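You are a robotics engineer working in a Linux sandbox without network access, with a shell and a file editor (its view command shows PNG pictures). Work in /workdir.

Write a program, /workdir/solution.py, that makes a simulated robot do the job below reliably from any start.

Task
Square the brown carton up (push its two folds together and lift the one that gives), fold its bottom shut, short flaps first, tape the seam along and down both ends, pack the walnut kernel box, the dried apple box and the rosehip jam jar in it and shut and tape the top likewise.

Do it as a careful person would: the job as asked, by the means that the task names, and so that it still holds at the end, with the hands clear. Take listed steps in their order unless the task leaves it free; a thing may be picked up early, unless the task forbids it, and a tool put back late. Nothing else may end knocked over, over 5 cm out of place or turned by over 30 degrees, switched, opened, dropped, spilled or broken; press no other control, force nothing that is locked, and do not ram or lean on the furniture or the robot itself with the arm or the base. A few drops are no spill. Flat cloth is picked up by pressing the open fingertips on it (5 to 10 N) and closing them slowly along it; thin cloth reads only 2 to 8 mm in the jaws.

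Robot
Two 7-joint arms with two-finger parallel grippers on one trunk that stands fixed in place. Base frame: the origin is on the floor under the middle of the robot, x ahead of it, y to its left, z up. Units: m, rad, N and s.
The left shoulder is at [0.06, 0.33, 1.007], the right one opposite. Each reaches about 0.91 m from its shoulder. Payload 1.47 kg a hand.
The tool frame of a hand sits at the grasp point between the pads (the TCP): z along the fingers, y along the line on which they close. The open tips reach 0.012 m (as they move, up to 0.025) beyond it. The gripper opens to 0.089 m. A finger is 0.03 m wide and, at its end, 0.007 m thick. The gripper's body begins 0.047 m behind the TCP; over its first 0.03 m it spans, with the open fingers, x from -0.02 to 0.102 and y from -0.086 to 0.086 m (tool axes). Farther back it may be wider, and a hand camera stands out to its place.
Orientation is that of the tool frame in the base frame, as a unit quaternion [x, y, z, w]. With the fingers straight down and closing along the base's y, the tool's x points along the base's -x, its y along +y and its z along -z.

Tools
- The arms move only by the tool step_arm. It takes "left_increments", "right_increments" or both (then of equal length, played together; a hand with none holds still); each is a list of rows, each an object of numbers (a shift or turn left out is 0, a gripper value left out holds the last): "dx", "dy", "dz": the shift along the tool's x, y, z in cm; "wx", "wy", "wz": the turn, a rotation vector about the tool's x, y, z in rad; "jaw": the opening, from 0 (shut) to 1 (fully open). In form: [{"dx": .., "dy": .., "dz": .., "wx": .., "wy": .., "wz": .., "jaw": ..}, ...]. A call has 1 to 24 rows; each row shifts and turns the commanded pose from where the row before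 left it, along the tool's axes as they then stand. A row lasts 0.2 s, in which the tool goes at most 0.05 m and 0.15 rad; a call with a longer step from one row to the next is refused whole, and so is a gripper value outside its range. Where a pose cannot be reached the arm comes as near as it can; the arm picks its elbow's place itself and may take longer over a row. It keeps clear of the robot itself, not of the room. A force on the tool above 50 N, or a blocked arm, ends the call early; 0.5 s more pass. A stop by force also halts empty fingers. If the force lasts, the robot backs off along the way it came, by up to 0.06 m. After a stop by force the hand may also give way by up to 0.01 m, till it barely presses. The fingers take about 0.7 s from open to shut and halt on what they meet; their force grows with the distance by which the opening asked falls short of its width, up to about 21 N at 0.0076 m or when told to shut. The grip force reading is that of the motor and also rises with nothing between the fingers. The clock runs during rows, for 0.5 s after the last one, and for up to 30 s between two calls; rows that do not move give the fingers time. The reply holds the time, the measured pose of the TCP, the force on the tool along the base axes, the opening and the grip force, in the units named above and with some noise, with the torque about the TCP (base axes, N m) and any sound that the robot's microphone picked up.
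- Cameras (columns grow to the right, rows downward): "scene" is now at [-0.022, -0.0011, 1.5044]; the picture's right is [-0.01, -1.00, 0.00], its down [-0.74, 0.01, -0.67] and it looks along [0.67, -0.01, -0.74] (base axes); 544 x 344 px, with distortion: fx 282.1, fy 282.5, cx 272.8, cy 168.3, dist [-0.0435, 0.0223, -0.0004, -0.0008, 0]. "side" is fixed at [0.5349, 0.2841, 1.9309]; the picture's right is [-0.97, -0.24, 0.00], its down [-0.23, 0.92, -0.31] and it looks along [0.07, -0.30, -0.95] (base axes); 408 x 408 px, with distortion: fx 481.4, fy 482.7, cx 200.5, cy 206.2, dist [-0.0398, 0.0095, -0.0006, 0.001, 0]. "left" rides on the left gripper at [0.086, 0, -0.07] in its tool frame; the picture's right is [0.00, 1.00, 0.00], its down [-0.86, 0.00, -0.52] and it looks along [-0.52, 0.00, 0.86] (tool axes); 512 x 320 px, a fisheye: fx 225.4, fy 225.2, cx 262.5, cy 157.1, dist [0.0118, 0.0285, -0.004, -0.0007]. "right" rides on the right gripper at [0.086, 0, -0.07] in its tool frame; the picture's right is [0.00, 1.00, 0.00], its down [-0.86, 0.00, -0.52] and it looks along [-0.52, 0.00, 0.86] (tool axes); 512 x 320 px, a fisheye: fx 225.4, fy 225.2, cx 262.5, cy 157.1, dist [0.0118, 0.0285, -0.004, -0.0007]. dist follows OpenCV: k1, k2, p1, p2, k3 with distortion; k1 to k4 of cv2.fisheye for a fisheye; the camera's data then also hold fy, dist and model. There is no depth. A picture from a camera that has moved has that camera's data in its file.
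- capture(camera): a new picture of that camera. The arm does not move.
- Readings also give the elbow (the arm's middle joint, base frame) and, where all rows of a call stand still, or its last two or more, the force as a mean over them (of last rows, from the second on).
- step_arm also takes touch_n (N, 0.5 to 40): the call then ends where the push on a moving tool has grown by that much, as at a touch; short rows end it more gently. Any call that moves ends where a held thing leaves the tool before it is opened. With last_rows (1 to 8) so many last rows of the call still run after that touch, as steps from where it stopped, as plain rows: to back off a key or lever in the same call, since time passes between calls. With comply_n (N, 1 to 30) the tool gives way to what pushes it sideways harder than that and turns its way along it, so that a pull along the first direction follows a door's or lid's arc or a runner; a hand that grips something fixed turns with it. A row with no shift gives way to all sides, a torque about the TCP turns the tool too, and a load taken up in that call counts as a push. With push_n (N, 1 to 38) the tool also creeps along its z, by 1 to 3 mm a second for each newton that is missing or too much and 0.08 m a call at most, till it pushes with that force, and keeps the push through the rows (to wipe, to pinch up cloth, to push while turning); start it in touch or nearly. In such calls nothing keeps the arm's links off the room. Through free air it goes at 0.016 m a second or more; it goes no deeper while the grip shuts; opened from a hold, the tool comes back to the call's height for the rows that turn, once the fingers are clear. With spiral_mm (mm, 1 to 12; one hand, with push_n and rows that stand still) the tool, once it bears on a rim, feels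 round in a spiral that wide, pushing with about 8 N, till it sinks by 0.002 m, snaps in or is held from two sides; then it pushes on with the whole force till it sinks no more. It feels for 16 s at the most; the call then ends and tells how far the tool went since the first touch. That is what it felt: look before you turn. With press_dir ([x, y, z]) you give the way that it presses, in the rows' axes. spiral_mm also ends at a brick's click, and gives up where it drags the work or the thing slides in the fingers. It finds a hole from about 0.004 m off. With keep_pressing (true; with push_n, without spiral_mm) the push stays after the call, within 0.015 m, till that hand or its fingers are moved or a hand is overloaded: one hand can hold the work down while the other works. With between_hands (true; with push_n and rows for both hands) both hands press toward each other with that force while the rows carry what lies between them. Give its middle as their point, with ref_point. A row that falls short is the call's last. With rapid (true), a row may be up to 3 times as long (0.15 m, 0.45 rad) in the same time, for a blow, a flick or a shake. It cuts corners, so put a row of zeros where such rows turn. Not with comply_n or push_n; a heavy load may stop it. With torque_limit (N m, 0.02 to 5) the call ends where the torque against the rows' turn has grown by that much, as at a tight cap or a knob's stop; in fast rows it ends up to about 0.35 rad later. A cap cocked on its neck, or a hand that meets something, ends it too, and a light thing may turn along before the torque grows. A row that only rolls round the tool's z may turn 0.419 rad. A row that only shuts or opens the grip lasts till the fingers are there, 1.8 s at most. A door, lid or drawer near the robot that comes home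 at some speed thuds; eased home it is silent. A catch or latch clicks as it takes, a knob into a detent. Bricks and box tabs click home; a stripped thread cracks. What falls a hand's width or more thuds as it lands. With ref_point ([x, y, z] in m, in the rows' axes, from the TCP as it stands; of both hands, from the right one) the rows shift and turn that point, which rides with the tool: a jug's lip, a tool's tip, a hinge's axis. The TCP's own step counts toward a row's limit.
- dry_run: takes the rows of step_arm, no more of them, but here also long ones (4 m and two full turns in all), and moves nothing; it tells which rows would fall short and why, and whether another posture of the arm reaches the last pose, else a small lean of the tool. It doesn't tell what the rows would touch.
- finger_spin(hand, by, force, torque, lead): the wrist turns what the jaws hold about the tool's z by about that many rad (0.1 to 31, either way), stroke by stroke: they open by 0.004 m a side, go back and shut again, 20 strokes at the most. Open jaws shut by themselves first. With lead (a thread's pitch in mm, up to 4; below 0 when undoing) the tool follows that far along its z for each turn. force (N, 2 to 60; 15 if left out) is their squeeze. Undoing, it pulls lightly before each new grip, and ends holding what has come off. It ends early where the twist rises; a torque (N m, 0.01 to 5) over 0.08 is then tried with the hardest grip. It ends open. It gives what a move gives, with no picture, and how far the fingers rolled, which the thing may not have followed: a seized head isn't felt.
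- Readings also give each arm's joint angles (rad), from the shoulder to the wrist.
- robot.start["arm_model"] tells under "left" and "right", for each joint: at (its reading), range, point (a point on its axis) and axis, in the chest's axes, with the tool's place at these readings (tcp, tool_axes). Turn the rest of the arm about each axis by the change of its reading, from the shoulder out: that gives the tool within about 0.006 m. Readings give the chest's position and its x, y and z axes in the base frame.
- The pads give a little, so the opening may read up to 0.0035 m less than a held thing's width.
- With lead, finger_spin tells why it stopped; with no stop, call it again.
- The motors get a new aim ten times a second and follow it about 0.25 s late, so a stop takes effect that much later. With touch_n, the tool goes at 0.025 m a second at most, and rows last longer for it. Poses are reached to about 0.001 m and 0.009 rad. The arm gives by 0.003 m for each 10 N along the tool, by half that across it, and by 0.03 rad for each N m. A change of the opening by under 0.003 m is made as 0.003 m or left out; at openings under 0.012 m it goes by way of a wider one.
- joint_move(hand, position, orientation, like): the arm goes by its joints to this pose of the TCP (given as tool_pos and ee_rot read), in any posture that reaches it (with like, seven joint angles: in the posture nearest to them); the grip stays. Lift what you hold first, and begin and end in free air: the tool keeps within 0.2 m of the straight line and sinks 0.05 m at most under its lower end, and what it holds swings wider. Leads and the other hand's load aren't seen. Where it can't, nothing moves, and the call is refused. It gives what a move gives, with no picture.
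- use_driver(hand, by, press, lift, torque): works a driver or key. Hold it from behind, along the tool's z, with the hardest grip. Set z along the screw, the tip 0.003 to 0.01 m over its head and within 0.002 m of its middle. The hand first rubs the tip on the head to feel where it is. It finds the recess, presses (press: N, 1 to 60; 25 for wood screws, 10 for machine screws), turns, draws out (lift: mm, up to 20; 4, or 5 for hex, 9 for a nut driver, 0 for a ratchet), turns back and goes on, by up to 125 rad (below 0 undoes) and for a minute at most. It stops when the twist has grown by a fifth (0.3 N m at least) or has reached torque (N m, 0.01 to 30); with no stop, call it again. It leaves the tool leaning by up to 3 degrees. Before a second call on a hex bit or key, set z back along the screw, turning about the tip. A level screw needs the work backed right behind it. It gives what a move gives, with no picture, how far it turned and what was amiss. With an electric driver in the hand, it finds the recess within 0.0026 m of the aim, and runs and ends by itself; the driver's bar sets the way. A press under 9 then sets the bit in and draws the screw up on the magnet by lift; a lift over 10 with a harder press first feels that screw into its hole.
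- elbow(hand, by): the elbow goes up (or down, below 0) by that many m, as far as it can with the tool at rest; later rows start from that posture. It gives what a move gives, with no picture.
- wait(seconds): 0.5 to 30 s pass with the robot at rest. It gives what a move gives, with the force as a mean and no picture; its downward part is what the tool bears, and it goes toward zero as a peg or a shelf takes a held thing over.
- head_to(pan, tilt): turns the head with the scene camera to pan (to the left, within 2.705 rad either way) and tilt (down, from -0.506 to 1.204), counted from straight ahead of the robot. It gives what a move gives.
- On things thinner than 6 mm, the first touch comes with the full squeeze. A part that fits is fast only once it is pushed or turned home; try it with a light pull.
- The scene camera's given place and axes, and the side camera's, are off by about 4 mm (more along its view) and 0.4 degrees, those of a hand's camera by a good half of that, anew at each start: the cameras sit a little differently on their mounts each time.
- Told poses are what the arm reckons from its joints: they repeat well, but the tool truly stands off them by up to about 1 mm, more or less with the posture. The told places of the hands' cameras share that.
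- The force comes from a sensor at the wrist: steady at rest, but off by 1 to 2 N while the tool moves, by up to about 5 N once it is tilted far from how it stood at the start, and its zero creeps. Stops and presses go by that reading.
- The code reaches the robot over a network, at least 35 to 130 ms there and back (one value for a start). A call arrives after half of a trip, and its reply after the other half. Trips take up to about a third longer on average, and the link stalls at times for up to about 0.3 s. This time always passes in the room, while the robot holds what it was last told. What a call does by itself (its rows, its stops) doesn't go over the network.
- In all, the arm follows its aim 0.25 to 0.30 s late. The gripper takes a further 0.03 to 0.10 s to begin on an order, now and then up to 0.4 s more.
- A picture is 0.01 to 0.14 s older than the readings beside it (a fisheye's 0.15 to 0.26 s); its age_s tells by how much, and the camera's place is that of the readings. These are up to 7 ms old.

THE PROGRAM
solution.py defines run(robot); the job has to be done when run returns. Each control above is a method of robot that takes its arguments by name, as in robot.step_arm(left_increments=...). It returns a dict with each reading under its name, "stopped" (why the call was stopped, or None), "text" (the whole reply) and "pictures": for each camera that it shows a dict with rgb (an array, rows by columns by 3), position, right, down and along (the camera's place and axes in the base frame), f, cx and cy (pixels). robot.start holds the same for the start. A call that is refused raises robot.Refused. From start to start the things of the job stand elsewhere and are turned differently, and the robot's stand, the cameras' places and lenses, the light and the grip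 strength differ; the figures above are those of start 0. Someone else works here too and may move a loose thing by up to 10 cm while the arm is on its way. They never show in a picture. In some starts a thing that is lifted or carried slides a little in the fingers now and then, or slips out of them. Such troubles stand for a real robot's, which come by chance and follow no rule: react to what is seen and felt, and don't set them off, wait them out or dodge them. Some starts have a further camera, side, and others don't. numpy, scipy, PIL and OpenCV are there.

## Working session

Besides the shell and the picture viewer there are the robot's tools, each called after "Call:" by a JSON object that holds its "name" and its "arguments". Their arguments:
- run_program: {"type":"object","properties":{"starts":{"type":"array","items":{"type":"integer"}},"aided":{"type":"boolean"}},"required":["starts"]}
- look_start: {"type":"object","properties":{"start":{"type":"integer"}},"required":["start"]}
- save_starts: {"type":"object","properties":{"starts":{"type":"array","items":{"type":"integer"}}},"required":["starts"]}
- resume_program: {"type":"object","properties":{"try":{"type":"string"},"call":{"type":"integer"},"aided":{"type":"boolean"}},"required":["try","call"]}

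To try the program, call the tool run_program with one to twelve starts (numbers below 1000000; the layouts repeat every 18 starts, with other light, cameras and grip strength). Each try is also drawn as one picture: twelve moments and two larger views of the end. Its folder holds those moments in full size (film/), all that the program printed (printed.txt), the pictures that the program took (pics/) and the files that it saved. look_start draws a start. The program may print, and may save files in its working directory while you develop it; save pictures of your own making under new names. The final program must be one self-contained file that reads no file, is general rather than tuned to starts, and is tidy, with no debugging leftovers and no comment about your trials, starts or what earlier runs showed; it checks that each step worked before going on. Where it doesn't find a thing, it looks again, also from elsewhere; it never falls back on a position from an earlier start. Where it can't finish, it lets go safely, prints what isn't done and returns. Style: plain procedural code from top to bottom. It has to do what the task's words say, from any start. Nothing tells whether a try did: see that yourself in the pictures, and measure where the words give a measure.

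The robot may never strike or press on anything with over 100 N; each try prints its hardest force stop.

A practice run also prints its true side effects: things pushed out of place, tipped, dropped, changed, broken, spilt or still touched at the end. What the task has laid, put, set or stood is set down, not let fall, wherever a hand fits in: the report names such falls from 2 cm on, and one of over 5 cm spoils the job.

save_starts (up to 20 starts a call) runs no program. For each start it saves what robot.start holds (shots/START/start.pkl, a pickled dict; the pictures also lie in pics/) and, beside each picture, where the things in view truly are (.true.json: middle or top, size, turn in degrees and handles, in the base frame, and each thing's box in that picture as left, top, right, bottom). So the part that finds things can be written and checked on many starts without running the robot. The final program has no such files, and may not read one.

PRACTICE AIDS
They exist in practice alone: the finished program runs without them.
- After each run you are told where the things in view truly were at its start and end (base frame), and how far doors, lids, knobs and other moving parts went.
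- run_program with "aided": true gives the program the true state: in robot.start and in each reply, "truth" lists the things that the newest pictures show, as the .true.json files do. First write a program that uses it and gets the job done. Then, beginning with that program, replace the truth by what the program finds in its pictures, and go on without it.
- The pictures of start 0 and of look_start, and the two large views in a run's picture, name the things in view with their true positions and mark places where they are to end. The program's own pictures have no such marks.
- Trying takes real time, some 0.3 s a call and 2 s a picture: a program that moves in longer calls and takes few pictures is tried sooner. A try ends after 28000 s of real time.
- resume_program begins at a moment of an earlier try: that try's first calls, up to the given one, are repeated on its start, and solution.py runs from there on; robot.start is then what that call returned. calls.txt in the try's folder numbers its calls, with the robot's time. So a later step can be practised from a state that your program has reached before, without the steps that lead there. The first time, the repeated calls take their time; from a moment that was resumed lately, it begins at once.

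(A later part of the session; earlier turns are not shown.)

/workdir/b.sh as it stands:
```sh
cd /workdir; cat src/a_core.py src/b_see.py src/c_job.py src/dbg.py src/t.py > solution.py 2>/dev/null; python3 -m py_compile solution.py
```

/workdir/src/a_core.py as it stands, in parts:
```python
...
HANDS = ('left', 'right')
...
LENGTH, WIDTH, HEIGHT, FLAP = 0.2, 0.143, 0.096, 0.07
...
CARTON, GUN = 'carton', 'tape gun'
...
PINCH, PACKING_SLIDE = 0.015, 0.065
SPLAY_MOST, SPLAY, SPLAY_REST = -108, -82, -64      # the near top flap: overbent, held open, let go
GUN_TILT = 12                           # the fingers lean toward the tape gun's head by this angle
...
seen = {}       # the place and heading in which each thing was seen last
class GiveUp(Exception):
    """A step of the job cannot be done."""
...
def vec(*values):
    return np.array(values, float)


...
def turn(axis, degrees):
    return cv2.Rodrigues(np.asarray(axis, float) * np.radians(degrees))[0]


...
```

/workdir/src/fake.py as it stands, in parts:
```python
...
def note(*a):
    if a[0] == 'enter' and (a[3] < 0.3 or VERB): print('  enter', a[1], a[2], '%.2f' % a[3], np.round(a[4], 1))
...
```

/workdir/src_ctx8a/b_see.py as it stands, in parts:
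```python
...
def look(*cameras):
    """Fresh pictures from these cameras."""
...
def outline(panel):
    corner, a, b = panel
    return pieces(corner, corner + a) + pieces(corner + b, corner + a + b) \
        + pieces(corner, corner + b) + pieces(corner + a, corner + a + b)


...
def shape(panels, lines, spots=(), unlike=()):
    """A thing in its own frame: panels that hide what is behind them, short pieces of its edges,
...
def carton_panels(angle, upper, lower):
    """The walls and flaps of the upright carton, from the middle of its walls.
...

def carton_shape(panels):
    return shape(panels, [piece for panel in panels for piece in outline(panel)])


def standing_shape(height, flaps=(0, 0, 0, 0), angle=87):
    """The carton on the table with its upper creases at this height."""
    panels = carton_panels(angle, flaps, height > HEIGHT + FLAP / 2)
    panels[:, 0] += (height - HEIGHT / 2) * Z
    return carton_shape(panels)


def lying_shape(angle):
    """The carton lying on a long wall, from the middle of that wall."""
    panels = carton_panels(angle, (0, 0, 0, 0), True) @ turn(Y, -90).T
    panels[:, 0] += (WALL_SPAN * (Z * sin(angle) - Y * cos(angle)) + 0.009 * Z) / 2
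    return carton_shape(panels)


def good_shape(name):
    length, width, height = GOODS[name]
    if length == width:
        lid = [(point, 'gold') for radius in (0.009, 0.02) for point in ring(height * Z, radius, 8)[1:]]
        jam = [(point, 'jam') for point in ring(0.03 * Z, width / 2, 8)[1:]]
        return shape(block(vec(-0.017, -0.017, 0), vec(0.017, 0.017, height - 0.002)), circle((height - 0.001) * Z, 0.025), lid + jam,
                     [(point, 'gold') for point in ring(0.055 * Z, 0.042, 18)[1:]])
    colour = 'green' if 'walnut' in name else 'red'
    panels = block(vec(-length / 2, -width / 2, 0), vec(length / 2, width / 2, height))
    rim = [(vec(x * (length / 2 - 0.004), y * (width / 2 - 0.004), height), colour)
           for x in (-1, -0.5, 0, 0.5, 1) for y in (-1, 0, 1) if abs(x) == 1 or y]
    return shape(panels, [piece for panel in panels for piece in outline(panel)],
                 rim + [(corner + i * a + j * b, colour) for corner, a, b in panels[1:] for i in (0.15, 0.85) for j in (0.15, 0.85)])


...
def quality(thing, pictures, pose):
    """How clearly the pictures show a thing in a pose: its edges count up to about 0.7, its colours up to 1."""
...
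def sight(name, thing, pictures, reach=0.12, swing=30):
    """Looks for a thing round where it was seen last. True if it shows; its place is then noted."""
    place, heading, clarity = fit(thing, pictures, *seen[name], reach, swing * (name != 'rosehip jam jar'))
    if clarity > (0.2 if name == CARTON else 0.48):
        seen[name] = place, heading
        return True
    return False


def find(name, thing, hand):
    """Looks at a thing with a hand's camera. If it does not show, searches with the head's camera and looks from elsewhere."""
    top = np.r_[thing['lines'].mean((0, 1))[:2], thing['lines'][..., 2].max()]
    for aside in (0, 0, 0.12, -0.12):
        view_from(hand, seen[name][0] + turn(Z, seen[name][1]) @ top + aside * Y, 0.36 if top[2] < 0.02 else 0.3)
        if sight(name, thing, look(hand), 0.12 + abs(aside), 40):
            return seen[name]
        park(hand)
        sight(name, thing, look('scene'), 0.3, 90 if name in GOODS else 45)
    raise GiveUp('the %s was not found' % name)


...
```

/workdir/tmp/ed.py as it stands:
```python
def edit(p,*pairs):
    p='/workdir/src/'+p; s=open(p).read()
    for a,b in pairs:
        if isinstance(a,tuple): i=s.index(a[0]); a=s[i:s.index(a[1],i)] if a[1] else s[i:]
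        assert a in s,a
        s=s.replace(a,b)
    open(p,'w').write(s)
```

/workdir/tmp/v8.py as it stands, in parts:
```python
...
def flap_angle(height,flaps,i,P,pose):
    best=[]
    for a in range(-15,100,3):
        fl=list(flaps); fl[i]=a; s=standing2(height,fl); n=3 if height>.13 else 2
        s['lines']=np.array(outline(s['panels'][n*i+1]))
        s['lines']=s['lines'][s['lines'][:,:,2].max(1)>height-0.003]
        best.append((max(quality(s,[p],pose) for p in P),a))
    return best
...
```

```bash
cd /workdir && sed -n 1,360p src/c_job.py
```

```text
# ---------------------------------------------------------------- squaring the carton

def fold_arc(angle):
    """The way from the lower crease of the right wall to its upper one."""
    return WALL_SPAN * (Z * sin(angle) - Y * cos(angle))


def leaning(fold, angle):
    """The pose in which the right fingertips hold the right wall at an angle to the table."""
    lean, over = np.interp(angle, [30, 100], [0, 22]), np.interp(angle, [80, 110], [0, 1])
    point = fold - LENGTH * Y - 0.008 * X + (0.007 * over - 0.004) * Z + fold_arc(angle) * (1 - 0.09 * over)
    return placed(point - 0.003 * (Y * sin(angle) + Z * cos(angle)),
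                  tool(-Z * cos(lean) + Y * sin(lean) + 0.15 * X, X), vec(0, -0.006, 0.025))


def push_folds(place, heading):
    """Pushes the two folds together and lifts the right one.

    On the way the carton is turned square to the table and slid clear of the goods.
    """
    ex, ey = axes(heading)
    fold = place + (LENGTH / 2 - 0.001) * ey
    middle = fold - (LENGTH + WALL_SPAN) / 2 * ey
    end = middle + (LENGTH + WALL_SPAN) / 2 * Y
    room = min([seen[name][0][1] - 0.045 - end[1] for name in GOODS if abs(seen[name][0][0] - end[0]) < 0.17], default=1)
    slide = vec(0.65 - end[0], -np.clip(0.125 - room, 0, 0.07), 0)

    def carried(pose, part=1):
        swing = turn(Z, -heading * part)
        return middle + swing @ (pose[0] - middle) + slide * part, swing @ pose[1]

    left_spot, right_spot = vec(-0.008, 0.006, 0.025), vec(-0.008, -0.006, 0.025)
    left = placed(fold - 0.015 * ex + 0.005 * ey, tool(-Z - 0.16 * ey + 0.27 * ex, ex), left_spot)
    right = placed(fold - 0.015 * ex - (LENGTH + WALL_SPAN + 0.012) * ey,
                   tool(-Z - 0.09 * ey + 0.18 * ex, ex), right_spot)
    leant = tool(-Z - 0.7 * Y + 0.2 * X, X)
    enter('left', [shifted(left, 0.2 * Z - 0.04 * ex), left, carried(left), (carried(left)[0], leant)])
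    enter('right', [shifted(right, 0.2 * Z - 0.04 * ex), right, leaning(end + slide, 85), leaning(end + slide, 135)])
    move([shifted(left, 0.1 * Z), shifted(left, 0.02 * Z)], [shifted(right, 0.1 * Z), shifted(right, 0.02 * Z)],
         left_jaw=0, right_jaw=0, rest=1)
    correction = confirm(CARTON, lying_shape(2), *HANDS)[0] - place
    move(shifted(aim['left'], correction), shifted(aim['right'], correction))
    if not feel('left', -0.026 * Z) or tip_of('left')[2] > TABLE + 0.008:
        raise GiveUp('the left fingertips did not get down beside the fold')
    if feel('right', -0.0135 * Z) or not feel('right', 0.04 * ey, 4):
        raise GiveUp('the right fingertips did not find the fold')
    left, right = aim['left'], aim['right']

    def squeezed(angle, squeeze):
        part = np.clip((angle - 14) / 38, 0, 1)
        lift = turn(Z, heading) @ (fold_arc(angle) - fold_arc(2))
        return carried(shifted(left, -squeeze / 2 * ey), part), carried(shifted(right, lift + squeeze / 2 * ey), part)

    stages = [squeezed(*stage) for stage in ((3, 0.012), (5, 0.024), (8, 0.032), (14, 0.03), (22, 0.018),
                                             (32, 0.01), (42, 0.007), (52, 0.005))]
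    move([stage[0] for stage in stages], [stage[1] for stage in stages], step=0.006, rest=3)
    if not 2 < (force_on('left') - force_on('right'))[1] / 2 < 14:
        raise GiveUp('the fold did not give')
    go('left', placed(aim['left'][0] + aim['left'][1] @ left_spot + 0.004 * Z, leant, left_spot))
    go('right', [squeezed(angle, 0.004)[1] for angle in (62, 72, 80, 85)], step=0.01, rest=1)
    go('right', [squeezed(angle, 0.004)[1] for angle in (70, 55)], step=0.015)
    go('right', [shifted(aim['right'], fold_arc(angle) - fold_arc(55) - 0.002 * Y) for angle in (40, 25)], step=0.015)
    position, rotation = pose_of('left')
    move(shifted(aim['left'], 0.02 * Y + 0.1 * Z), shifted(aim['right'], -0.015 * Y))
    rise('left')
    seen[CARTON] = vec(end[0] + slide[0] + correction[0], (position + rotation @ left_spot)[1] - LENGTH / 2, TABLE), 0


def overbend_walls(place, angle):
    """Pins the lowest flap and leans the walls from their angle far past square, so that they spring back to it."""
    fold = place + LENGTH / 2 * Y
    pin = placed(fold - 0.125 * Y - (HEIGHT / 2 + FLAP - 0.015) * X + 0.009 * Z,
                 tool(pointing(-15, 28), Z), vec(-0.015, 0, 0.025))
    before = shifted(pin, -0.04 * X)
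    way = [shifted(before, 0.2 * Z + 0.06 * Y), shifted(before, 0.05 * Z), before]
    enter('left', way + [pin])
    go('left', way, jaw=0.012)
    go('left', pin, step=0.02)
    if not feel('left', -0.02 * Z, 3):
        raise GiveUp('the lowest flap was not found')
    pinning = shifted(aim['left'], -0.009 * Z - 0.004 * X)
    go('right', shifted(leaning(fold, angle - 3), -0.014 * Y))
    go('left', pinning, step=0.01, rest=3)
    zero = force_on('right')
    if not feel('right', 0.035 * Y, 3):
        raise GiveUp('the upper fold was not found')
    found = aim['right'][0] - leaning(fold, angle)[0] + 0.003 * Y
    go('right', [shifted(leaning(fold, angle), found * max(0, 1.3 - angle / 80))
                 for angle in range(angle + 4, 131, 10)], step=0.015, rest=3)
    for angle in range(133, 146, 3):
        go('right', leaning(fold, angle), rest=3)
        if np.linalg.norm(force_on('right') - zero) > 10:
            break
    go('right', [leaning(fold, angle) for angle in range(130, 59, -10)], step=0.02)
    shift('right', -0.03 * Y + 0.06 * Z)
    go('left', [shifted(pin, 0.004 * Z), before], step=0.02)
    go('left', [shifted(before, -0.03 * X), shifted(before, -0.03 * X + 0.25 * Z + 0.06 * Y)])
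    park('right')


def square_up():
    """Makes the flat carton a square tube, and checks that it stays one."""
    push_folds(*find(CARTON, lying_shape(2), 'right'))
    overbend_walls(seen[CARTON][0], 26)
    pictures = look('left')
    if not sight(CARTON, lying_shape(85), pictures):
        raise GiveUp('the carton did not stay square')


def stand_carton():
    """Takes the lying tube by its uppermost flap and stands it, bottom up, at the work spot."""
    place, heading = seen[CARTON]
    spot, spot_heading = SPOT, SPOT_HEADING
    ex, ey = axes(heading)
    middle = place + 0.0745 * Z - 0.006 * ey
    reach, along = HEIGHT / 2 + FLAP - 0.008, 0.04
    edge = middle + WIDTH / 2 * Z - reach * ex + along * ey
    end = spot + WIDTH / 2 * axes(spot_heading)[0] + along * axes(spot_heading)[1]
    paths = []
    for slant in (-15, -30, -42):
        pinch = edge, tool(pointing(heading + slant), -ey)
        path = [shifted(backed(pinch, 0.07), 0.17 * Z), backed(pinch, 0.07), pinch]
        for part in np.linspace(0, 1, 7):
            position = edge + (end - edge) * part ** 2
            position[2] = TABLE + 0.025 + (reach + HEIGHT / 2 + FLAP) * sin(90 * part) + WIDTH * cos(90 * part)
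            path.append((position, turn(Z, (spot_heading - heading) * part ** 2) @ turn(ey, 90 * part) @ pinch[1]))
        paths.append(path)
    path = paths[enter('left', *paths)]
    go('left', path[1], jaw=0.04)
    confirm(CARTON, lying_shape(85), 'left')
    go('left', path[2], step=0.02)
    take('left', CARTON, 0.002, 0.007)
    go('left', path[3:], step=0.02, swing=0.09)
    shift('left', -0.012 * Z, rest=2)
    feel('left', -0.025 * Z, 1.5)
    grip('left', 0.035)
    go('left', backed(aim['left'], 0.07))
    rise('left')
    seen[CARTON] = SPOT, SPOT_HEADING
    if not sight(CARTON, standing_shape(BOTTOM_UP), look('left')):
        raise GiveUp('the carton does not stand')


# ---------------------------------------------------------------- folding the flaps

def flap_point(hinge, inward, angle, radius):
    """A point on a flap's outer face and that face's normal. The angle counts inward from upright."""
    normal = Z * sin(angle) - inward * cos(angle)
    return hinge + radius * (inward * sin(angle) + Z * cos(angle)) + 0.0015 * normal, normal


def pushing(top, heading, side, angle):
    """The pose in which a hand holds its short flap at an angle; side is 1 for the left, -1 for the right."""
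    ex, ey = axes(heading)
    rotation = tool(pointing(heading - 90, np.interp(angle, [30, 100, 114], [3, 19, 31])), Z) if side > 0 \
        else tool(-Z + np.interp(angle, [-22, 0], [0, 0.12]) * ey + np.interp(angle, [20, 70], [0.35, 0.12]) * ex, ex)
    return tip_on(*flap_point(top + side * LENGTH / 2 * ey - 0.004 * Z, -side * ey, angle, 0.056), rotation)


def twisting(top, heading, angle, along=0.083):
    """The pose in which the left hand has the end of the near long flap between its fingers."""
    ex, ey = axes(heading)
    outward = ex * sin(angle) + Z * cos(angle)
    return top - WIDTH / 2 * ex + 0.056 * outward + along * ey, tool(-ey, outward)


def drawing(top, heading, angle):
    """The pose in which the right fingertips hold the far long flap at an angle."""
    ex, ey = axes(heading)
    lean = np.interp(angle, [0, 80], [16, 0])
    point, normal = flap_point(top + WIDTH / 2 * ex, -ex, angle, np.interp(angle, [40, 90], [0.058, 0.052]))
    return tip_on(point, normal, tool(-Z * cos(lean) + ex * sin(lean) + 0.1 * ey, ex))


def closing(top, heading, angle):
    """The pose in which the nearer of the parted left fingertips holds the near long flap at an angle."""
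    ex, ey = axes(heading)
    point, _ = flap_point(top - WIDTH / 2 * ex + 0.065 * ey, ex, angle, 0.057)
    return placed(point + 0.0145 * ex, tool(pointing(heading - 90, 15 * sin(angle)), Z), vec(-0.015, 0, 0.0245))


def steadying(top, heading):
    """The pose in which the left fingertips hold the shut carton beside the seam."""
    ex, ey = axes(heading)
    return placed(top + 0.054 * ex + 0.02 * ey + 0.002 * Z, tool(pointing(heading - 130, 18), Z), vec(-0.015, 0, 0.025))


def reach_flaps(top, heading):
    """Brings both hands over the carton, in postures for all that follows until the tape is on."""
    ey = axes(heading)[1]
    enter('left', [shifted(pushing(top, heading, 1, -22), 0.12 * Z + 0.03 * ey), pushing(top, heading, 1, 114),
                   twisting(top, heading, 0, 0.138), twisting(top, heading, 62), closing(top, heading, 90),
                   steadying(top, heading)])
    enter('right', [shifted(pushing(top, heading, -1, -22), 0.09 * Z - 0.03 * axes(heading)[0]), pushing(top, heading, -1, 0),
                    pushing(top, heading, -1, 114), drawing(top, heading, -25), drawing(top, heading, 90)])


def fold_short_flaps(top, heading):
    """Pushes both short flaps in at once, a little past level."""
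    def both(*angles):
        return [[pushing(top, heading, side, angle) for angle in angles] for side in (1, -1)]

    move(*[[shifted(path[0], 0.05 * Z)] + path for path in both(-22)], left_jaw=0, right_jaw=0)
    move(*both(-15, 0, 15, 30, 45, 60, 75, 90, 100, 114), step=0.015, rest=2)
    move(*both(100, 85, 65, 50), step=0.02)
    move(shifted(aim['left'], 0.03 * Z + 0.08 * axes(heading)[1]), shifted(aim['right'], 0.04 * Z))


def fold_long_flaps(top, heading, near_angle):
    """Draws the carton back to the work spot by the near long flap, and folds both long flaps over the short ones.

    Ends with the left fingertips holding the seam.
    """
    holding = SPOT + (top[2] - TABLE + 0.01) * Z + 0.028 * axes(SPOT_HEADING)[0], tool(-Z, axes(SPOT_HEADING)[0])
    move(twisting(top, heading, near_angle, 0.138), shifted(holding, 0.085 * Z - 0.015 * X), left_jaw=0.04, right_jaw=FULL_JAW, rest=2)
    go('left', twisting(top, heading, near_angle), step=0.02)
    take('left', CARTON, 0.002, 0.007)
    seen[CARTON] = SPOT, SPOT_HEADING
    top, heading = top_of(top[2] - TABLE)
    go('left', twisting(top, heading, near_angle), step=0.005, swing=0.03, rest=1)
    go('right', [shifted(holding, 0.06 * Z), holding], step=0.015)
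    go('left', [twisting(top, heading, angle) for angle in np.linspace(near_angle, 62, 9)], step=0.02, swing=0.08)
    shift('right', 0.085 * Z)
    go('right', [shifted(drawing(top, heading, -25), 0.04 * Z), drawing(top, heading, -25)], jaw=0, step=0.025)
    go('right', [drawing(top, heading, angle) for angle in range(-15, 91, 15)], step=0.015)
    shift('right', -0.002 * Z)
    go('left', [twisting(top, heading, angle) for angle in (50, 36)], step=0.01)
    grip('left', 0.022)
    go('left', closing(top, heading, 25), step=0.02)
    zero = steady_force('left')
    go('left', [closing(top, heading, angle) for angle in (30, 45, 60, 75, 90, 96)], step=0.015, rest=3)
    if not press('left', -Z, 13, zero):
        raise GiveUp('the long flaps are not held down')
    shift('right', 0.08 * Z)
    go('right', shifted(aim['right'], 0.08 * Z - 0.1 * Y - 0.05 * X))


def top_of(height):
    return seen[CARTON][0] + height * Z, seen[CARTON][1]


def shut_flaps(height, near_angle):
    """Shuts the upper end, short flaps first, and keeps it shut with the left hand."""
    reach_flaps(*top_of(height))
    confirm(CARTON, standing_shape(height, (near_angle, 0, 0, 0)), *HANDS)
    fold_short_flaps(*top_of(height))
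    if not sight(CARTON, standing_shape(height, (near_angle, 0, 56, 56)), look(*HANDS)):
        raise GiveUp('the short flaps are not folded')
    fold_long_flaps(*top_of(height), near_angle)
    if not sight(CARTON, standing_shape(height, (90, 90, 90, 90)), look(*HANDS), 0.03):
        raise GiveUp('the long flaps are not shut')


# ---------------------------------------------------------------- taping

def over_gun(hold):
    return [shifted(hold, 0.26 * Z - 0.05 * X), shifted(hold, 0.12 * Z), hold]


def gun_hold(handle, heading):
    return handle, tool(-Z, pointing(heading)) @ turn(Y, GUN_TILT)


def take_gun():
    """Lifts the tape gun by its handle. Tells the pose of the grasp and how the gun shows when it sits right."""
    hold = gun_hold(*find(GUN, gun_shape(), 'right'))
    enter('right', over_gun(hold))
    go('right', shifted(hold, 0.06 * Z), jaw=0.045)
    hold = gun_hold(*confirm(GUN, gun_shape(), 'right'))
    go('right', hold, step=0.02)
    take('right', GUN, 0.018, 0.026)
    seated = gun_in_hand()
    go('right', over_gun(hold)[1::-1], step=0.025)
    return hold, seated


def seat_gun(spot, seated):
    """Lets the gun hang. If it has sagged in the fingers, rests its roller on the table and turns the hand back.

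    Tells where its roller is and how the fingers lean.
    """
    def hanging(heading, height, tilt):
        gun = tool(pointing(heading, np.interp(height, [0.03, 0.1], [28, 10])), -Z)
        position, rotation = placed(spot + (height + ROLLER_RADIUS) * Z, gun, ROLLER)
        return position, rotation @ turn(Y, tilt)

    headings = 30, 45, 60
    heading = headings[enter('right', *[[hanging(heading, 0.17, GUN_TILT), hanging(heading, 0, 46), hanging(heading, 0, 2)]
                                        for heading in headings])]
    for _ in range(4):
        tilt, slide = gun_in_hand() - seated + (GUN_TILT, 0)
        if 3 < tilt < 17:
            return ROLLER + slide * X, tilt
        go('right', [hanging(heading, 0.1, tilt), hanging(heading, 0.025 + slide, tilt)], step=0.025, rest=2)
        if not feel('right', -0.04 * Z):
            raise GiveUp('the tape gun did not meet the table')
        position, rotation = shifted(aim['right'], -0.002 * Z)
        go('right', [(position, rotation), (position, rotation @ turn(Y, 2 - tilt))], swing=0.05, rest=3)
        quiet('seat', force_on('right'))
        go('right', [hanging(heading, height, GUN_TILT) for height in (0.03, 0.1, 0.17)], step=0.025)
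    raise GiveUp('the tape gun does not sit right in the hand')


def rolling(top, heading, roller, tilt, along, height, facing, slope, force):
    """The pose that presses the roller on the carton's outline with a force.

    The outline faces 0 on the right wall, 90 on top and 180 on the left wall. The slope is that of the handle.
    """
    ex, ey = axes(heading)
    normal = Z * sin(facing) - ey * cos(facing)
    position, rotation = placed(top + along * ey + height * Z + ROLLER_RADIUS * normal,
                                tool(ex, -ey * cos(slope) - Z * sin(slope)), roller)
    lever = unit(rotation @ roller)
    lengthwise = lever * (lever @ normal)
    return position - force * (0.0007 * lengthwise + 0.0022 * (normal - lengthwise)), rotation @ turn(Y, tilt)


def tape_seam(top, heading, roller, tilt):
    """Rolls the tape up the right wall, along the seam and down the left wall, and cuts it."""
    ex, ey = axes(heading)
    end, face, tail = LENGTH / 2 + 0.002, 0.002, -0.062
    top = top.copy()

    def poses(*places):
        return [rolling(top, heading, roller, tilt, *place) for place in places]

    def bear(place, step=0.006):
        normal = Z * sin(place[2]) - ey * cos(place[2])
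        for _ in range(6):
            go('right', poses(place), step=step, rest=3)
            missing = place[4] - (force_on('right') - zero) @ normal
            quiet('bear', place, force_on('right') - zero, reading('right', 'width'))
            if abs(missing) < 0.15 * place[4]:
                return
            top[:] -= normal * np.clip(0.0012 * missing * (0.5 if place[2] == 90 else 1), -0.004, 0.004)
        raise GiveUp('the roller does not bear on the carton')

    entry, start = (-end - 0.08, 0.04, 0, 104, 0), (-end - 0.02, tail, 0, 114, 0)
    enter('right', poses(entry, start, (-end, face, 90, 80, 0), (0, face, 90, 90, 0), (end, face, 90, 55, 0),
                         (end, tail, 180, 41, 0), (end + 0.06, tail, 180, 70, 0)))
    go('right', poses((-end - 0.05, 0, 0, 114, 0), start), rest=3)
    zero = steady_force('right')
    for height in (tail, -0.04, -0.015):
        bear((-end, height, 0, 114, 4.5))
    go('right', poses((-end, -0.003, 10, 112, 4), (-end, 0, 35, 95, 3.5), (-end, face, 60, 82, 3.5),
                      (-end, face, 90, 80, 4), (-0.094, face, 90, 80, 5)), step=0.003, swing=0.06, rest=2)
    quiet('corner', force_on('right') - zero, reading('right', 'width'))
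    for along, slope in ((-0.085, 80), (-0.045, 85), (-0.005, 90)):
        bear((along, face, 90, slope, 9), 0.008)
    aside = steadying(top, heading)
    go('left', [shifted(closing(top, heading, 90), 0.012 * Z), shifted(aside, 0.015 * Z + 0.02 * ey),
                shifted(aside, 0.012 * Z)], step=0.02, jaw=0)
    hold_zero = steady_force('left')
    go('left', shifted(aside, -0.008 * Z), step=0.005, rest=3)
    if not press('left', -Z, 15, hold_zero):
        raise GiveUp('the carton is not held down')
    for along, slope in ((0.04, 80), (0.085, 60)):
        bear((along, face, 90, slope, 8), 0.008)
```

```bash
cd /workdir && sed -n 361,700p src/c_job.py; cat src/dbg.py; cat tmp/v8.py; cat tmp/ed.py; cat tr.sh; cat tmp/p.py
```

```text
    go('right', poses((end, face, 90, 55, 6.5), (end + 0.004, face, 125, 50, 4), (end + 0.006, face, 160, 44, 2),
                      (end + 0.006, -0.004, 180, 41, 0), (end + 0.005, -0.012, 180, 41, 0)), step=0.005, rest=2)
    quiet('corner', force_on('right') - zero, reading('right', 'width'))
    for height in (-0.012, -0.035, tail):
        bear((end, height, 180, 41, 4.5))
    go('right', poses((end + 0.008, tail, 180, 41, 0)), step=0.006)
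    for away, slope in ((0.014, 48), (0.03, 62), (0.06, 70), (0.09, 70), (0.11, 70)):
        go('right', poses((end + away, tail, 180, slope, 0)), step=0.01, rest=1)
        quiet('cut', away, slope, force_on('right') - zero)
        if 'snap' in link['reply']['text']:
            break
    else:
        raise GiveUp('the tape was not cut')
    go('left', [shifted(aside, 0.03 * Z), shifted(aside, 0.12 * Z + 0.15 * Y)])
    go('right', poses((end + 0.06, 0.03, 180, 75, 0), (end, 0.13, 180, 75, 0)))


def put_gun_back(hold):
    enter('right', over_gun(hold))
    go('right', [over_gun(hold)[1], shifted(hold, 0.008 * Z)], step=0.02, rest=2)
    feel('right', -0.009 * Z, 6)
    grip('right', 0.045)
    shift('right', 0.15 * Z)


def check_tape(height):
    """Looks at the seam and at both ends."""
    top, heading = top_of(height)
    ex, ey = axes(heading)
    enter('right', [(top - 0.11 * ey + 0.09 * Z, tool(-Z + 0.2 * X, -ey))])
    go('right', aim['right'], jaw=FULL_JAW, rest=3)
    enter('left', [(top + 0.2 * ey + 0.06 * Z, tool(pointing(heading - 90, 15), Z))])
    go('left', aim['left'], jaw=FULL_JAW, rest=3)
    pictures = look(*HANDS)
    if not sight(CARTON, standing_shape(height, (90, 90, 90, 90)), pictures):
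        raise GiveUp('the carton is not shut')


def tape(height):
    hold, seated = attempt(['right'], take_gun)
    roller, tilt = seat_gun(vec(0.66, -0.52, TABLE), seated)
    sight(CARTON, standing_shape(height, (90, 90, 90, 90)), look('left'), 0.03)
    tape_seam(*top_of(height), roller, tilt)
    put_gun_back(hold)
    check_tape(height)


# ---------------------------------------------------------------- turning the carton over

def turn_over():
    """Takes the carton between the hands by its ends and rolls it over on the right fingertips, on to the work spot."""
    place, heading = seen[CARTON]
    spot, spot_heading = SPOT, SPOT_HEADING
    depth, opening = 0.05, 0.07
    start, high, end = place + (BOTTOM_UP - depth) * Z, spot + 0.165 * Z, spot + (depth - 0.002) * Z

    def left(middle, heading, away, angle):
        ey = axes(heading)[1]
        return placed(middle + (LENGTH / 2 + away) * ey, tool(-ey, turn(ey, angle) @ Z), tip_reach(opening) * Z)

    def right(middle, heading, away, down):
        ey = axes(heading)[1]
        return placed(middle - (LENGTH / 2 + away) * ey, tool(pointing(heading, down) + 0.565 * ey, -ey), TIP - 0.015 * X)

    squeeze = -0.0005
    ways = [[left(start + 0.15 * Z, heading, 0.04, way), left(start, heading, 0.025, way), left(start, heading, squeeze, way)]
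            + [left(high, spot_heading, squeeze, way * part) for part in (1, 0.75, 0.5, 0.25, 0)]
            + [left(end, spot_heading, squeeze, 0)] for way in (180, -180)]
    lefts = ways[enter('left', *ways)]
    ways = [[right(start + 0.13 * Z - 0.05 * axes(heading)[0], heading, 0.025, down), right(start, heading, 0.025, down),
             right(start, heading, squeeze, down)] + [right(high, spot_heading, squeeze, down)] * 5
            + [right(end, spot_heading, squeeze, down)] for down in (47, 33)]
    rights = ways[enter('right', *ways)]
    move(lefts[1], rights[1], left_jaw=opening, right_jaw=0, rest=3)
    confirm(CARTON, standing_shape(BOTTOM_UP, (90, 90, 90, 90)), *HANDS)
    zero = force_on('right')
    move(lefts[2], rights[2], step=0.005, rest=3)
    quiet('squeeze', force_on('right') - zero)
    ey = axes(heading)[1]
    for _ in range(5):
        missing = 5 + (force_on('right') - zero) @ ey
        if missing < 1:
            break
        rights = [shifted(pose, 0.001 * missing * ey) for pose in rights]
        go('right', rights[2], step=0.003, rest=3)
        quiet('squeeze', force_on('right') - zero)
    else:
        raise GiveUp('the carton is not between the hands')
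    laden.update(left=CARTON, right=CARTON)
    move(lefts[3:8], rights[3:8], step=0.015, swing=0.1)
    move(lefts[8], rights[8], step=0.012, rest=2)
    laden.clear()
    ey = axes(spot_heading)[1]
    move(shifted(lefts[8], 0.02 * ey), shifted(rights[8], -0.03 * ey), step=0.01)
    move(shifted(lefts[8], 0.03 * ey + 0.22 * Z), shifted(rights[8], -0.03 * ey - 0.06 * axes(spot_heading)[0] + 0.2 * Z))
    seen[CARTON] = SPOT, SPOT_HEADING
    if not sight(CARTON, standing_shape(UPRIGHT), look(*HANDS)):
        raise GiveUp('the carton does not stand upright')


# ---------------------------------------------------------------- packing

def splaying(top, heading, angle):
    """The pose in which the right hand has the edge of the near long flap between its fingers."""
    ex, ey = axes(heading)
    outward = ex * sin(angle) + Z * cos(angle)
    return top - WIDTH / 2 * ex + 0.062 * outward - 0.045 * ey, tool(-outward, -ey)


def hold_open(top, heading):
    """Takes the near long flap, slides the carton toward the left arm and bends that flap outward for good.

    Meanwhile the left hand keeps the carton from tipping by the far flap.
    """
    ex, ey = axes(heading)
    pinch, slid = splaying(top, heading, 0), top + PACKING_SLIDE * ey
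    bending = [shifted(splaying(slid, heading, angle), -0.002 * Z) for angle in np.linspace(0, SPLAY_MOST, 10)]
    stays = [(slid + WIDTH / 2 * ex + 0.05 * ey + 0.064 * Z, tool(-Z - 0.2 * ey, side * ey)) for side in (1, -1)]
    stay = stays[enter('left', *[[shifted(stay, 0.12 * Z + 0.03 * ey), stay] for stay in stays])]
    enter('right', [shifted(pinch, 0.12 * Z), pinch] + bending)
    move(aim['left'], shifted(pinch, 0.045 * Z), left_jaw=0.045, right_jaw=0.04, rest=1)
    confirm(CARTON, standing_shape(UPRIGHT), *HANDS)
    go('right', pinch, step=0.015)
    take('right', CARTON, 0.002, 0.007)
    go('right', shifted(splaying(slid, heading, 0), 0.001 * Z), step=0.01)
    go('left', [shifted(stay, 0.05 * Z), stay], step=0.02)
    take('left', CARTON, 0.002, 0.007)
    go('right', bending, step=0.008, swing=0.08, rest=2)
    note('bent', force_on('left'), force_on('right'))
    go('right', shifted(splaying(slid, heading, SPLAY), -0.003 * Z), step=0.008, swing=0.08, rest=2)
    note('eased', force_on('left'), force_on('right'))
    grip('left', 0.03)
    shift('left', 0.12 * Z)
    seen[CARTON] = slid - UPRIGHT * Z, heading
    confirm(CARTON, standing_shape(UPRIGHT, (SPLAY, 0, 0, 0)), 'left')
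    return slid, heading


def let_flap_go(top, heading):
    """Eases the flap back to where it rests, slides the carton back and lets go."""
    ey = axes(heading)[1]
    go('right', splaying(top, heading, SPLAY_REST), step=0.01, swing=0.06)
    shift('right', -PACKING_SLIDE * ey, step=0.008, rest=2)
    seen[CARTON] = top - UPRIGHT * Z - PACKING_SLIDE * ey, heading
    grip('right', 0.03)
    go('right', backed(aim['right'], 0.06), step=0.02)
    rise('right')


def inside(along, height, opening):
    """The pose of the left hand with its fingertips at a height over the carton's bottom."""
    floor, heading = top_of(FLOOR)
    ex, ey = axes(heading)
    point = floor + along * ey - 0.004 * ex
    lean = np.clip((np.linalg.norm((point - arms['left']['points'][1])[:2]) - 0.682) / 0.31, 0, 0.5)
    return placed(point + height * Z, tool(-Z * np.sqrt(1 - lean ** 2) - ey * lean, -ex), tip_reach(opening) * Z)


def way_in(along, height, opening):
    over = shifted(inside(along, 0.23, opening), 0.04 * axes(seen[CARTON][1])[1])
    return [over, inside(along, 0.12, opening), inside(along, height, opening)]


def pinches(name, place, heading, most_lean):
    """Ways down to one of the goods for the left hand, as nearly upright as the arm reaches it; none if it is too far off."""
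    outward = place - arms['left']['points'][1]
    headings = [heading] if GOODS[name][0] > GOODS[name][1] else heading_of(outward) + vec(0, 45, -45)
    for pitch, roll, skew in ((0, 0, 0), (0, 6, 0), (7, 6, 0), (14, 0, 0), (14, 10, 0), (14, 12, 12), (22, 12, 12)):
        ways = []
        for heading in headings:
            off = wrap(heading_of(outward) - heading, 180)
            ahead, aside = axes(heading_of(outward) - off + np.clip(off, -skew, skew))
            fingers = (ahead * sin(pitch) - Z * cos(pitch)) * cos(roll) + aside * np.sign(off) * sin(roll)
            for side in (1, -1):
                rotation = tool(fingers, side * (ahead * cos(pitch) + Z * sin(pitch)))
                pose = placed(place + (GOODS[name][2] - PINCH) * Z, rotation, tip_reach(GOODS[name][1]) * Z)
                ways.append([shifted(pose, 0.2 * Z - 0.03 * unit(outward)), shifted(pose, 0.06 * Z), pose])
        if pitch <= most_lean and plan('left', ways)[0] > 0.2:
            note('pinch', name, pitch, roll, skew)
            return ways
    return []


def room_wanted(name, others):
    """The shift that would leave room for a finger between a box and the other goods."""
    place, heading = seen[name]
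    ahead, aside = axes(heading)
    pictures = look('left') if others else []
    for other in others:
        sight(other, good_shape(other), pictures)
        points = seen[other][0] + good_shape(other)['lines'].mean(1) @ turn(Z, seen[other][1]).T - place
        beside = min(points[np.abs(points @ ahead) < 0.03] @ aside, key=abs, default=1)
        gap = abs(beside) - GOODS[name][1] / 2
        quiet('gap', other, gap)
        if gap < 0.028:
            return -np.sign(beside) * (0.043 - gap) * aside
    return 0 * aside


def drag(name, by):
    """Draws one of the goods along by pressing the shut fingertips on its top."""
    place = seen[name][0]
    outward = heading_of(place - arms['left']['points'][1])
    for lean in (15, 30, 45):
        touch = placed(place + GOODS[name][2] * Z - 0.008 * unit(by), tool(pointing(outward, 90 - lean), Z), TIP - 0.015 * X)
        way = [shifted(touch, 0.2 * Z - 0.04 * pointing(outward)), shifted(touch, 0.05 * Z), touch, shifted(touch, by)]
        if plan('left', [way])[0] > 0.2:
            break
    enter('left', way)
    go('left', way[1], jaw=0)
    go('left', shifted(touch, confirm(name, good_shape(name), 'left')[0] - place + 0.012 * Z), step=0.015)
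    if not feel('left', -0.026 * Z, 3):
        raise GiveUp('the top of the %s was not felt' % name)
    note('drag', lean, by, force_on('left'))
    go('left', [shifted(aim['left'], -0.003 * Z), shifted(aim['left'], by - 0.003 * Z)], step=0.006, rest=2)
    note('dragged', force_on('left'))
    seen[name] = seen[name][0] + by, seen[name][1]
    withdraw('left')


def pick_up(name, others, free_spot):
    """Lifts one of the goods by its top. If it is too far off or too close to another, draws it clear first."""
    for _ in range(3):
        place, heading = find(name, good_shape(name), 'left')
        ways = pinches(name, place, heading, 14 if np.linalg.norm(free_spot - place) > 0.04 else 22)
        by = room_wanted(name, others) if ways else free_spot - place
        if not by.any():
            break
        drag(name, by)
    else:
        raise GiveUp('the %s cannot be got at' % name)
    way = ways[enter('left', *ways)]
    go('left', way[1], jaw=GOODS[name][1] + 0.02)
    now, new_heading = confirm(name, good_shape(name), 'left')
    swing = turn(Z, new_heading - heading)
    way = [(now + swing @ (position - place), swing @ rotation) for position, rotation in way]
    go('left', way[1], step=0.015)
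    pinch(name, way[2])
    go('left', way[1::-1], step=0.025)


def pinch(name, pose):
    """Lowers the open fingers round one of the goods and takes it."""
    width = GOODS[name][1]
    if feel('left', pose[0] - aim['left'][0]) and aim['left'][0][2] > pose[0][2] + 0.005:
        raise GiveUp('the fingers met something on their way round the ' + name)
    take('left', name, width - 0.007, width + 0.005)
    confirm(name, good_shape(name), 'left')


def set_down(name, along):
    """Sets the held thing on the carton's bottom. Close over it, the hand may move aside against a short flap."""
    width, height = GOODS[name][1:]
    entry, zero = min(along, 0.01), force_on('left')
    go('left', way_in(entry, height + 0.012, width)[1:], step=0.015)
    go('left', inside(along, height + 0.012, width), step=0.006, rest=2)
    quiet('aside', force_on('left'))
    if np.abs(force_on('left') - zero).max() > 6 or not feel('left', -0.04 * Z, 2.5):
        raise GiveUp('the %s did not come to rest on the bottom' % name)
    note('rest', name, pose_of('left')[0][2] - inside(along, height - PINCH, width)[0][2], force_on('left'))
    grip('left', width + 0.009)
    floor, heading = top_of(FLOOR)
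    seen[name] = floor + along * axes(heading)[1], heading
    go('left', [inside(along, height + 0.012, width)] + way_in(entry, height + 0.02, width)[::-1], step=0.02)


def along_carton(name):
    """How far to the left of the carton's middle a thing was seen last; None if that was outside it."""
    ahead, along = np.array(axes(seen[CARTON][1])) @ (seen[name][0] - seen[CARTON][0])
    return along if abs(ahead) < WIDTH / 2 and abs(along) < LENGTH / 2 else None


def look_inside(name):
    """Looks into the carton for a thing, and tells how far to the left of the middle it stands."""
    seen[name] = np.r_[seen[name][0][:2], TABLE + FLOOR], seen[name][1]
    if np.linalg.norm(aim['left'][0] - way_in(0, 0, 0)[0][0]) > 0.05:
        enter('left', way_in(0, 0.02, 0))
    go('left', way_in(0, 0, 0)[0], jaw=GOODS[name][1] + 0.018, rest=2)
    pictures = look('left')
    sight(CARTON, standing_shape(UPRIGHT, (SPLAY, 0, 0, 0)), pictures, 0.03)
    if not sight(name, good_shape(name), pictures, 0.08, 90) or along_carton(name) is None:
        raise GiveUp('the %s is not seen in the carton' % name)
    return along_carton(name)


def push_to_end(name, side):
    """Slides a box along the carton's bottom to an end with the shut fingers."""
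    length, width, height = GOODS[name]
    behind = along_carton(name) - side * (width / 2 + 0.018 + 0.015 * abs(sin(seen[name][1] - seen[CARTON][1])))
    go('left', way_in(behind, height + 0.015, 0)[1:], jaw=0, step=0.02, rest=2)
    if feel('left', inside(behind, 0.019, 0)[0] - aim['left'][0], 3):
        raise GiveUp('the fingers did not get down beside the ' + name)
    go('left', inside(side * (0.089 - width), 0.019, 0), step=0.003, touch=6, rest=2)
    note('pushed', name, force_on('left'), np.array(axes(seen[CARTON][1])) @ (tip_of('left') - seen[CARTON][0]))
    seen[name] = seen[CARTON][0] + FLOOR * Z + side * (0.096 - width / 2) * axes(seen[CARTON][1])[1], seen[CARTON][1]
    go('left', [backed(shifted(aim['left'], -side * 0.008 * axes(seen[CARTON][1])[1]), 0.005)] + way_in(0, 0.07, 0)[::-1], step=0.02)


def pack(name, along, others, free_spot):
    """Puts one of the goods into the carton, the jar in the middle and a box at the end to which along points."""
    width, height = GOODS[name][1:]
    side = np.sign(along)
    if along_carton(name) is None:
        pick_up(name, others, free_spot)
        enter('left', way_in(min(along, 0.01), height - PINCH, width))
        set_down(name, along)
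    for _ in range(4):
        now = look_inside(name)
        if not side or side * now > 0.058:
            return
        if side * now > 0.006:
            push_to_end(name, side)
        else:
            way = way_in(now + side * 0.002, height - PINCH - 0.003, width)
            go('left', way[1], jaw=width + 0.014, rest=2)
            pinch(name, way[2])
            set_down(name, along)
    raise GiveUp('the %s did not get to its end of the carton' % name)


def pack_goods():
    free_spot, others = seen['walnut kernel box'][0], list(GOODS)
    top, heading = attempt(HANDS, lambda: hold_open(*top_of(UPRIGHT)))
    for name, along in zip(GOODS, (-0.025, 0.028, 0)):
        others.remove(name)
        attempt(['left'], pack, name, along, others, free_spot)
    let_flap_go(top, heading)


def whole_job():
    survey()
    attempt(HANDS, square_up)
    attempt(HANDS, stand_carton)
    shut_flaps(BOTTOM_UP, 0)
    tape(BOTTOM_UP)
    attempt(HANDS, turn_over)
    pack_goods()
    shut_flaps(UPRIGHT, SPLAY_REST)
    tape(UPRIGHT)


# ================================================================ DEBUG
import pickle
np.set_printoptions(precision=4, suppress=True, linewidth=200)
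TR = {}
def quiet(*a): note(*a, file=open('trace.txt', 'a'))
def note(*a, file=None):
    def f(x):
        if isinstance(x, (np.ndarray, list, tuple)): return '[' + ' '.join(f(y) for y in x) + ']'
        if isinstance(x, (float, np.floating)): return ('%.4f' if abs(x) < 0.1 else '%.3f' if abs(x) < 1.3 else '%.1f') % x
        return str(x)
    print('#%d' % link.get('n', 0), *[f(x) for x in a], file=file)
_call = call
def call(name, **k):
    import traceback
    r = _call(name, **k); link['n'] = link.get('n', 0) + 1
    who = '/'.join('%s:%d' % (f.name, f.lineno) for f in traceback.extract_stack()[:-1] if f.name not in ('call', 'move', 'go', 'shift', 'run', 'swing_to', 'feel', 'grip', 'rise', 'steady_force', 'press', 'enter', '<module>') and 'solution' in f.filename)[-60:]
    known = ('time_s', 'left_', 'right_', 'chest', 'head', 'picture', 'scene', 'side', 'left', 'right:', 'truth')
    odd = [l[:170] for l in r['text'].split('\n') if l and (not l.startswith(known) or 'hand' in l[:12]) and 'heard: rip' not in l and 'heard: snap' not in l and 'allow a turn' not in l and 'as was asked' not in l]
    if name == 'joint_move' and abs(k['like'][1]) > 0.1 and np.abs(np.array(r[k['hand'] + '_joint angles']) - k['like']).max() > 0.15: quiet('POSTURE %s for %s' % (r[k['hand'] + '_joint angles'], np.round(k['like'], 2)))
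    if name != 'capture':
        big = max(np.linalg.norm(r[h + '_wrist_force']) for h in HANDS)
        if odd or big > 22: note('!!', who, name, *odd, 'F', np.round(r['left_wrist_force']), np.round(r['right_wrist_force']))
        with open('trace.txt', 'a') as o:
            o.write('%d t%.0f %s | %s\n' % (link['n'], r['time_s'], who, ' | '.join('%s F%s w%.4f q%s' % (np.round(r[h + '_tool_pos'], 3).tolist(), r[h + '_wrist_force'], r[h + '_width'], np.round(r[h + '_joint angles'], 1).tolist()) for h in HANDS)))
    for t in r.get('truth', []) if name == 'capture' else []: TR[t['name']] = t
    return r
C = 'brown carton'
DATA = []
def callers():
    import traceback
    return [f.name for f in traceback.extract_stack() if 'solution' in f.filename and f.name not in ('look', 'sight', 'callers', 'run', '<module>', 'attempt', 'whole_job', '<lambda>')]
_look = look
def look(*cams):
    TR.clear(); pics = _look(*cams)
    DATA.append(dict(tag='/'.join(callers()), n=link['n'], pics={c: {k: v for k, v in p.items() if k not in ('edges', 'paint', 'clear')} for c, p in zip(cams, pics)}, truth=dict(TR), seen=dict(seen), poses={h: pose_of(h) for h in HANDS}, widths={h: reading(h, 'width') for h in HANDS}))
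    return pics
def true_place(name, thing):
    T = TR
    if name in GOODS and name in T: return np.array(T[name]['centre']), T[name]['yaw'], 180 if 'box' in name else 1e-6
    if name == GUN and 'blue tape gun' in T:
        g = T['blue tape gun']; u, v = axes(g['yaw']); return np.array(g['centre']) - 0.045 * u - 0.019 * v, g['yaw'], 360
    if name == CARTON and C in T:
        if T[C]['centre'][2] < 0.75: return np.array(T[C]['centre']), T[C]['yaw'] + 90, 180
        if C + ' back wall' in T: return (np.array(T[C]['centre']) + T[C + ' back wall']['centre']) / 2, T[C]['yaw'] + 90, 180
_fit, _sight = fit, sight
def fit(*a):
    link['fit'] = _fit(*a); return link['fit']
def sight(name, thing, *a):
    before = seen[name]; ok = _sight(name, thing, *a); f = link['fit']; t = true_place(name, thing); e = np.zeros(3)
    if t: e = np.r_[1000 * np.array(axes(f[1])) @ (f[0] - t[0]), wrap(f[1] - t[1], t[2])]
    flaps = ' '.join('%s=%.0f' % (''.join(w[0] for w in n.split()[2:4]), t['now']) for n, t in sorted(TR.items()) if name == CARTON and ('flap' in n or 'left wall' in n) and abs(t['now']) > 2.5)
    moved = np.linalg.norm(f[0] - before[0])
    loud = not ok or (np.abs(e).max() > 9 or moved > 0.03) and 'survey' not in callers()
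    (note if loud else quiet)('see' if ok else 'UNSEEN', '/'.join(callers()), name, '(%.3f %.3f %.0f) q%.2f moved %.0f' % (*f[0][:2], f[1], f[2], 1000 * moved), 'err %.0f %.0f %.1f' % tuple(e) if t else '', flaps)
    return ok
def begin(robot):
    link.update(robot=robot, reply=robot.start)
    read_arms(robot.start if 'arm_model' in robot.start else pickle.load(open('/workdir/shots/0/start.pkl', 'rb')))
    aim.update({hand: pose_of(hand) for hand in HANDS})
def guarded(f):
    def run(robot):
        begin(robot)
        try: f(robot); note('DONE')
        except GiveUp as e: note('GIVEUP', e)
        finally: pickle.dump(DATA, open('data.pkl', 'wb'))
    return run
def resume(run, n):
    """What was seen up to call n of an earlier try."""
    D = [x for x in pickle.load(open('/workdir/runs/%s/data.pkl' % run, 'rb')) if x['n'] > n]
    seen.update(D[0]['seen'])
exec(open('tmp/vis.py').read())
def standing2(height, flaps=(0,0,0,0), depth=0.012):
    s=standing_shape(height,flaps)
    dark=(vec(-WIDTH/2+.004,-LENGTH/2+.002,height-depth),(WIDTH-.008)*X,(LENGTH-.004)*Y)
    s['panels']=np.concatenate([s['panels'],[dark]]); return s
def flap_angle(height,flaps,i,P,pose):
    best=[]
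    for a in range(-15,100,3):
        fl=list(flaps); fl[i]=a; s=standing2(height,fl); n=3 if height>.13 else 2
        s['lines']=np.array(outline(s['panels'][n*i+1]))
        s['lines']=s['lines'][s['lines'][:,:,2].max(1)>height-0.003]
        best.append((max(quality(s,[p],pose) for p in P),a))
    return best
R={}
for run in ('063','066','067','068'):
  for s,D in load(run).items():
    for x in D:
      T=x['truth']; tag=x['tag']
      if not(C in T and C+' back wall' in T) or not any(k in tag for k in ('shut_flaps','turn_over','hold_open','look_inside','stand_carton','tape')) or 'gun' in tag: continue
      if tag=='stand_carton/confirm': continue
      t=((np.array(T[C]['centre'])+T[C+' back wall']['centre'])/2,wrap(T[C]['yaw']+90,180)); up=T[C]['centre'][2]<.82
      H=UPRIGHT if up else BOTTOM_UP; e='top' if up else 'bottom'
      g=lambda k:T.get('%s %s %s flap'%(C,k,e),{}).get('now',0)
      fl=(g('back'),g('front'),g('left'),g('right')) if up else (g('back'),g('back'),g('left'),g('right'))
      if not up and fl[0]>80: fl=(90,)*4
      P=[prep(x,c) for c in x['pics']]; pl,h=x['seen'][CARTON]
      a=fit(standing_shape(H,fl),P,pl,h,0.03,10); b=fit(standing2(H,fl),P,pl,h,0.03,10)
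      out=''
      if tag=='shut_flaps' and fl[2]<80 or tag=='shut_flaps/confirm':
        for i in (2,3):
            B=flap_angle(H,fl,i,P,(b[0],turn(Z,b[1]))); m=max(B); other=max(q for q in B if abs(q[1]-m[1])>20); out+=' %d(%.2f/%.2f) true %d;'%(m[1],m[0],other[0],fl[i])
      print(run,s,x['n'],tag[-22:].ljust(22),err(a,t,180),'|',err(b,t,180),out)
def edit(p,*pairs):
    p='/workdir/src/'+p; s=open(p).read()
    for a,b in pairs:
        if isinstance(a,tuple): i=s.index(a[0]); a=s[i:s.index(a[1],i)] if a[1] else s[i:]
        assert a in s,a
        s=s.replace(a,b)
    open(p,'w').write(s)
# usage: tr.sh RUN[_startN] from to [l|r|q]
f=$(ls -d /workdir/runs/$1* | head -1)/trace.txt
awk -v a=$2 -v b=$3 '{n=$1; sub("#","",n)} n+0>=a&&n+0<=b' $f | grep -v 'view_from' | { [ "$4" = q ] && cat || sed 's/ q\[[^]]*\]//g'; } | sed -E 's/, / /g; s/\b0\./\./g; s/^([0-9]+) t[0-9]+ [^|]*\/([^/]*\/[^/|]*)\|/\1 \2|/' | { case "$4" in l) cut -d'|' -f1,2;; r) cut -d'|' -f1,3;; *) cat;; esac; }
import sys; sys.path.insert(0,'/workdir/tmp')
from d import *
# usage: p.py RUN START fromN toN H cols [tag]
D=load(sys.argv[1])[int(sys.argv[2])]; a,b,H,cols=map(int,sys.argv[3:7]); tag=sys.argv[7] if len(sys.argv)>7 else ''
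ims=[]
for x in D:
    if a<=x['n']<=b and tag in x['tag']:
        for c,p in x['pics'].items():
            im=p['rgb'].copy(); cv2.putText(im,'%d %s %s'%(x['n'],c,x['tag'][-34:]),(3,16),0,0.55,(255,255,0),1); ims.append(im)
sheet(ims,cols,H)
```

```bash
cd /workdir && cp -r src src_ctx9a && cat > tmp/e1.py <<'EOF'
exec(open('tmp/ed.py').read())
edit('a_core.py',("-108, -82, -64","-108, -82, -57"))
edit('b_see.py',
(("def carton_shape(panels):","def lying_shape"),'''def edges_of(panels):
    return [piece for panel in panels for piece in outline(panel)]


def standing_shape(height, flaps=(0, 0, 0, 0), only=None):
    """The carton on the table with its upper creases at this height, or only the edges of one upper flap.

    What lies deep inside it is too dark to count.
    """
    bottom_up = height > HEIGHT + FLAP / 2
    panels = carton_panels(87, flaps, bottom_up)
    panels[:, 0] += (height - HEIGHT / 2) * Z
    dark = vec(0.004 - WIDTH / 2, 0.002 - LENGTH / 2, height - 0.012), (WIDTH - 0.008) * X, (LENGTH - 0.004) * Y
    return shape([*panels, dark], edges_of(panels if only is None else [panels[only * (2 + bottom_up) + 1]]))


'''),
("    return carton_shape(panels)\n\n\ndef good_shape","    return shape(panels, edges_of(panels))\n\n\ndef good_shape"),
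("shape(panels, [piece for panel in panels for piece in outline(panel)],\n","shape(panels, edges_of(panels),\n"),
("(0.2 if name == CARTON else 0.48)","(0.48 if name != CARTON else 0.15 if pictures[0]['model'] == 'fisheye' else 0.2)"),
("def find(name, thing, hand):",'''def flap_angle(pictures, height, flaps, which):
    """The inward angle at which one of the upper flaps shows most clearly."""
    pose = seen[CARTON][0], turn(Z, seen[CARTON][1])

    def clarity(angle):
        thing = standing_shape(height, (*flaps[:which], angle, *flaps[which + 1:]), which)
        return max(quality(thing, [picture], pose) for picture in pictures)

    return max(range(-15, 100, 4), key=clarity)


def find(name, thing, hand):'''))
edit('c_job.py',
('''    if not sight(CARTON, standing_shape(height, (near_angle, 0, 56, 56)), look(*HANDS)):
        raise GiveUp('the short flaps are not folded')
''','''    pictures, flaps = look(*HANDS), (near_angle, 0, 56, 56)
    if not sight(CARTON, standing_shape(height, flaps), pictures) or min(flap_angle(pictures, height, flaps, i) for i in (2, 3)) < 35:
        raise GiveUp('the short flaps are not folded')
    note('short', [flap_angle(pictures, height, flaps, i) for i in (2, 3)])
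'''))
EOF
python3 tmp/e1.py; tail -25 runs/068*/calls.txt | cut -c1-150; cat b.sh; cat src/t.py
```

```text
395 732.0 s step_arm
396 732.1 s capture
397 735.0 s step_arm
398 737.9 s step_arm
399 740.1 s step_arm
400 741.3 s step_arm
401 743.0 s step_arm
402 745.4 s joint_move
403 747.6 s joint_move
404 749.1 s joint_move
405 750.6 s joint_move
406 752.1 s joint_move
407 753.7 s joint_move
408 755.3 s joint_move
409 756.8 s joint_move
410 757.8 s step_arm
411 757.9 s capture
412 758.7 s capture
413 763.3 s step_arm
414 767.4 s step_arm
415 769.2 s step_arm
416 770.5 s step_arm
417 771.5 s step_arm
418 771.6 s capture
419 772.4 s capture
cd /workdir; cat src/a_core.py src/b_see.py src/c_job.py src/dbg.py src/t.py > solution.py 2>/dev/null; python3 -m py_compile solution.py
@guarded
def run(robot):
    resume('063_start43', 217)
    pack_goods()
    shut_flaps(UPRIGHT, SPLAY_REST)
    tape(UPRIGHT)
```

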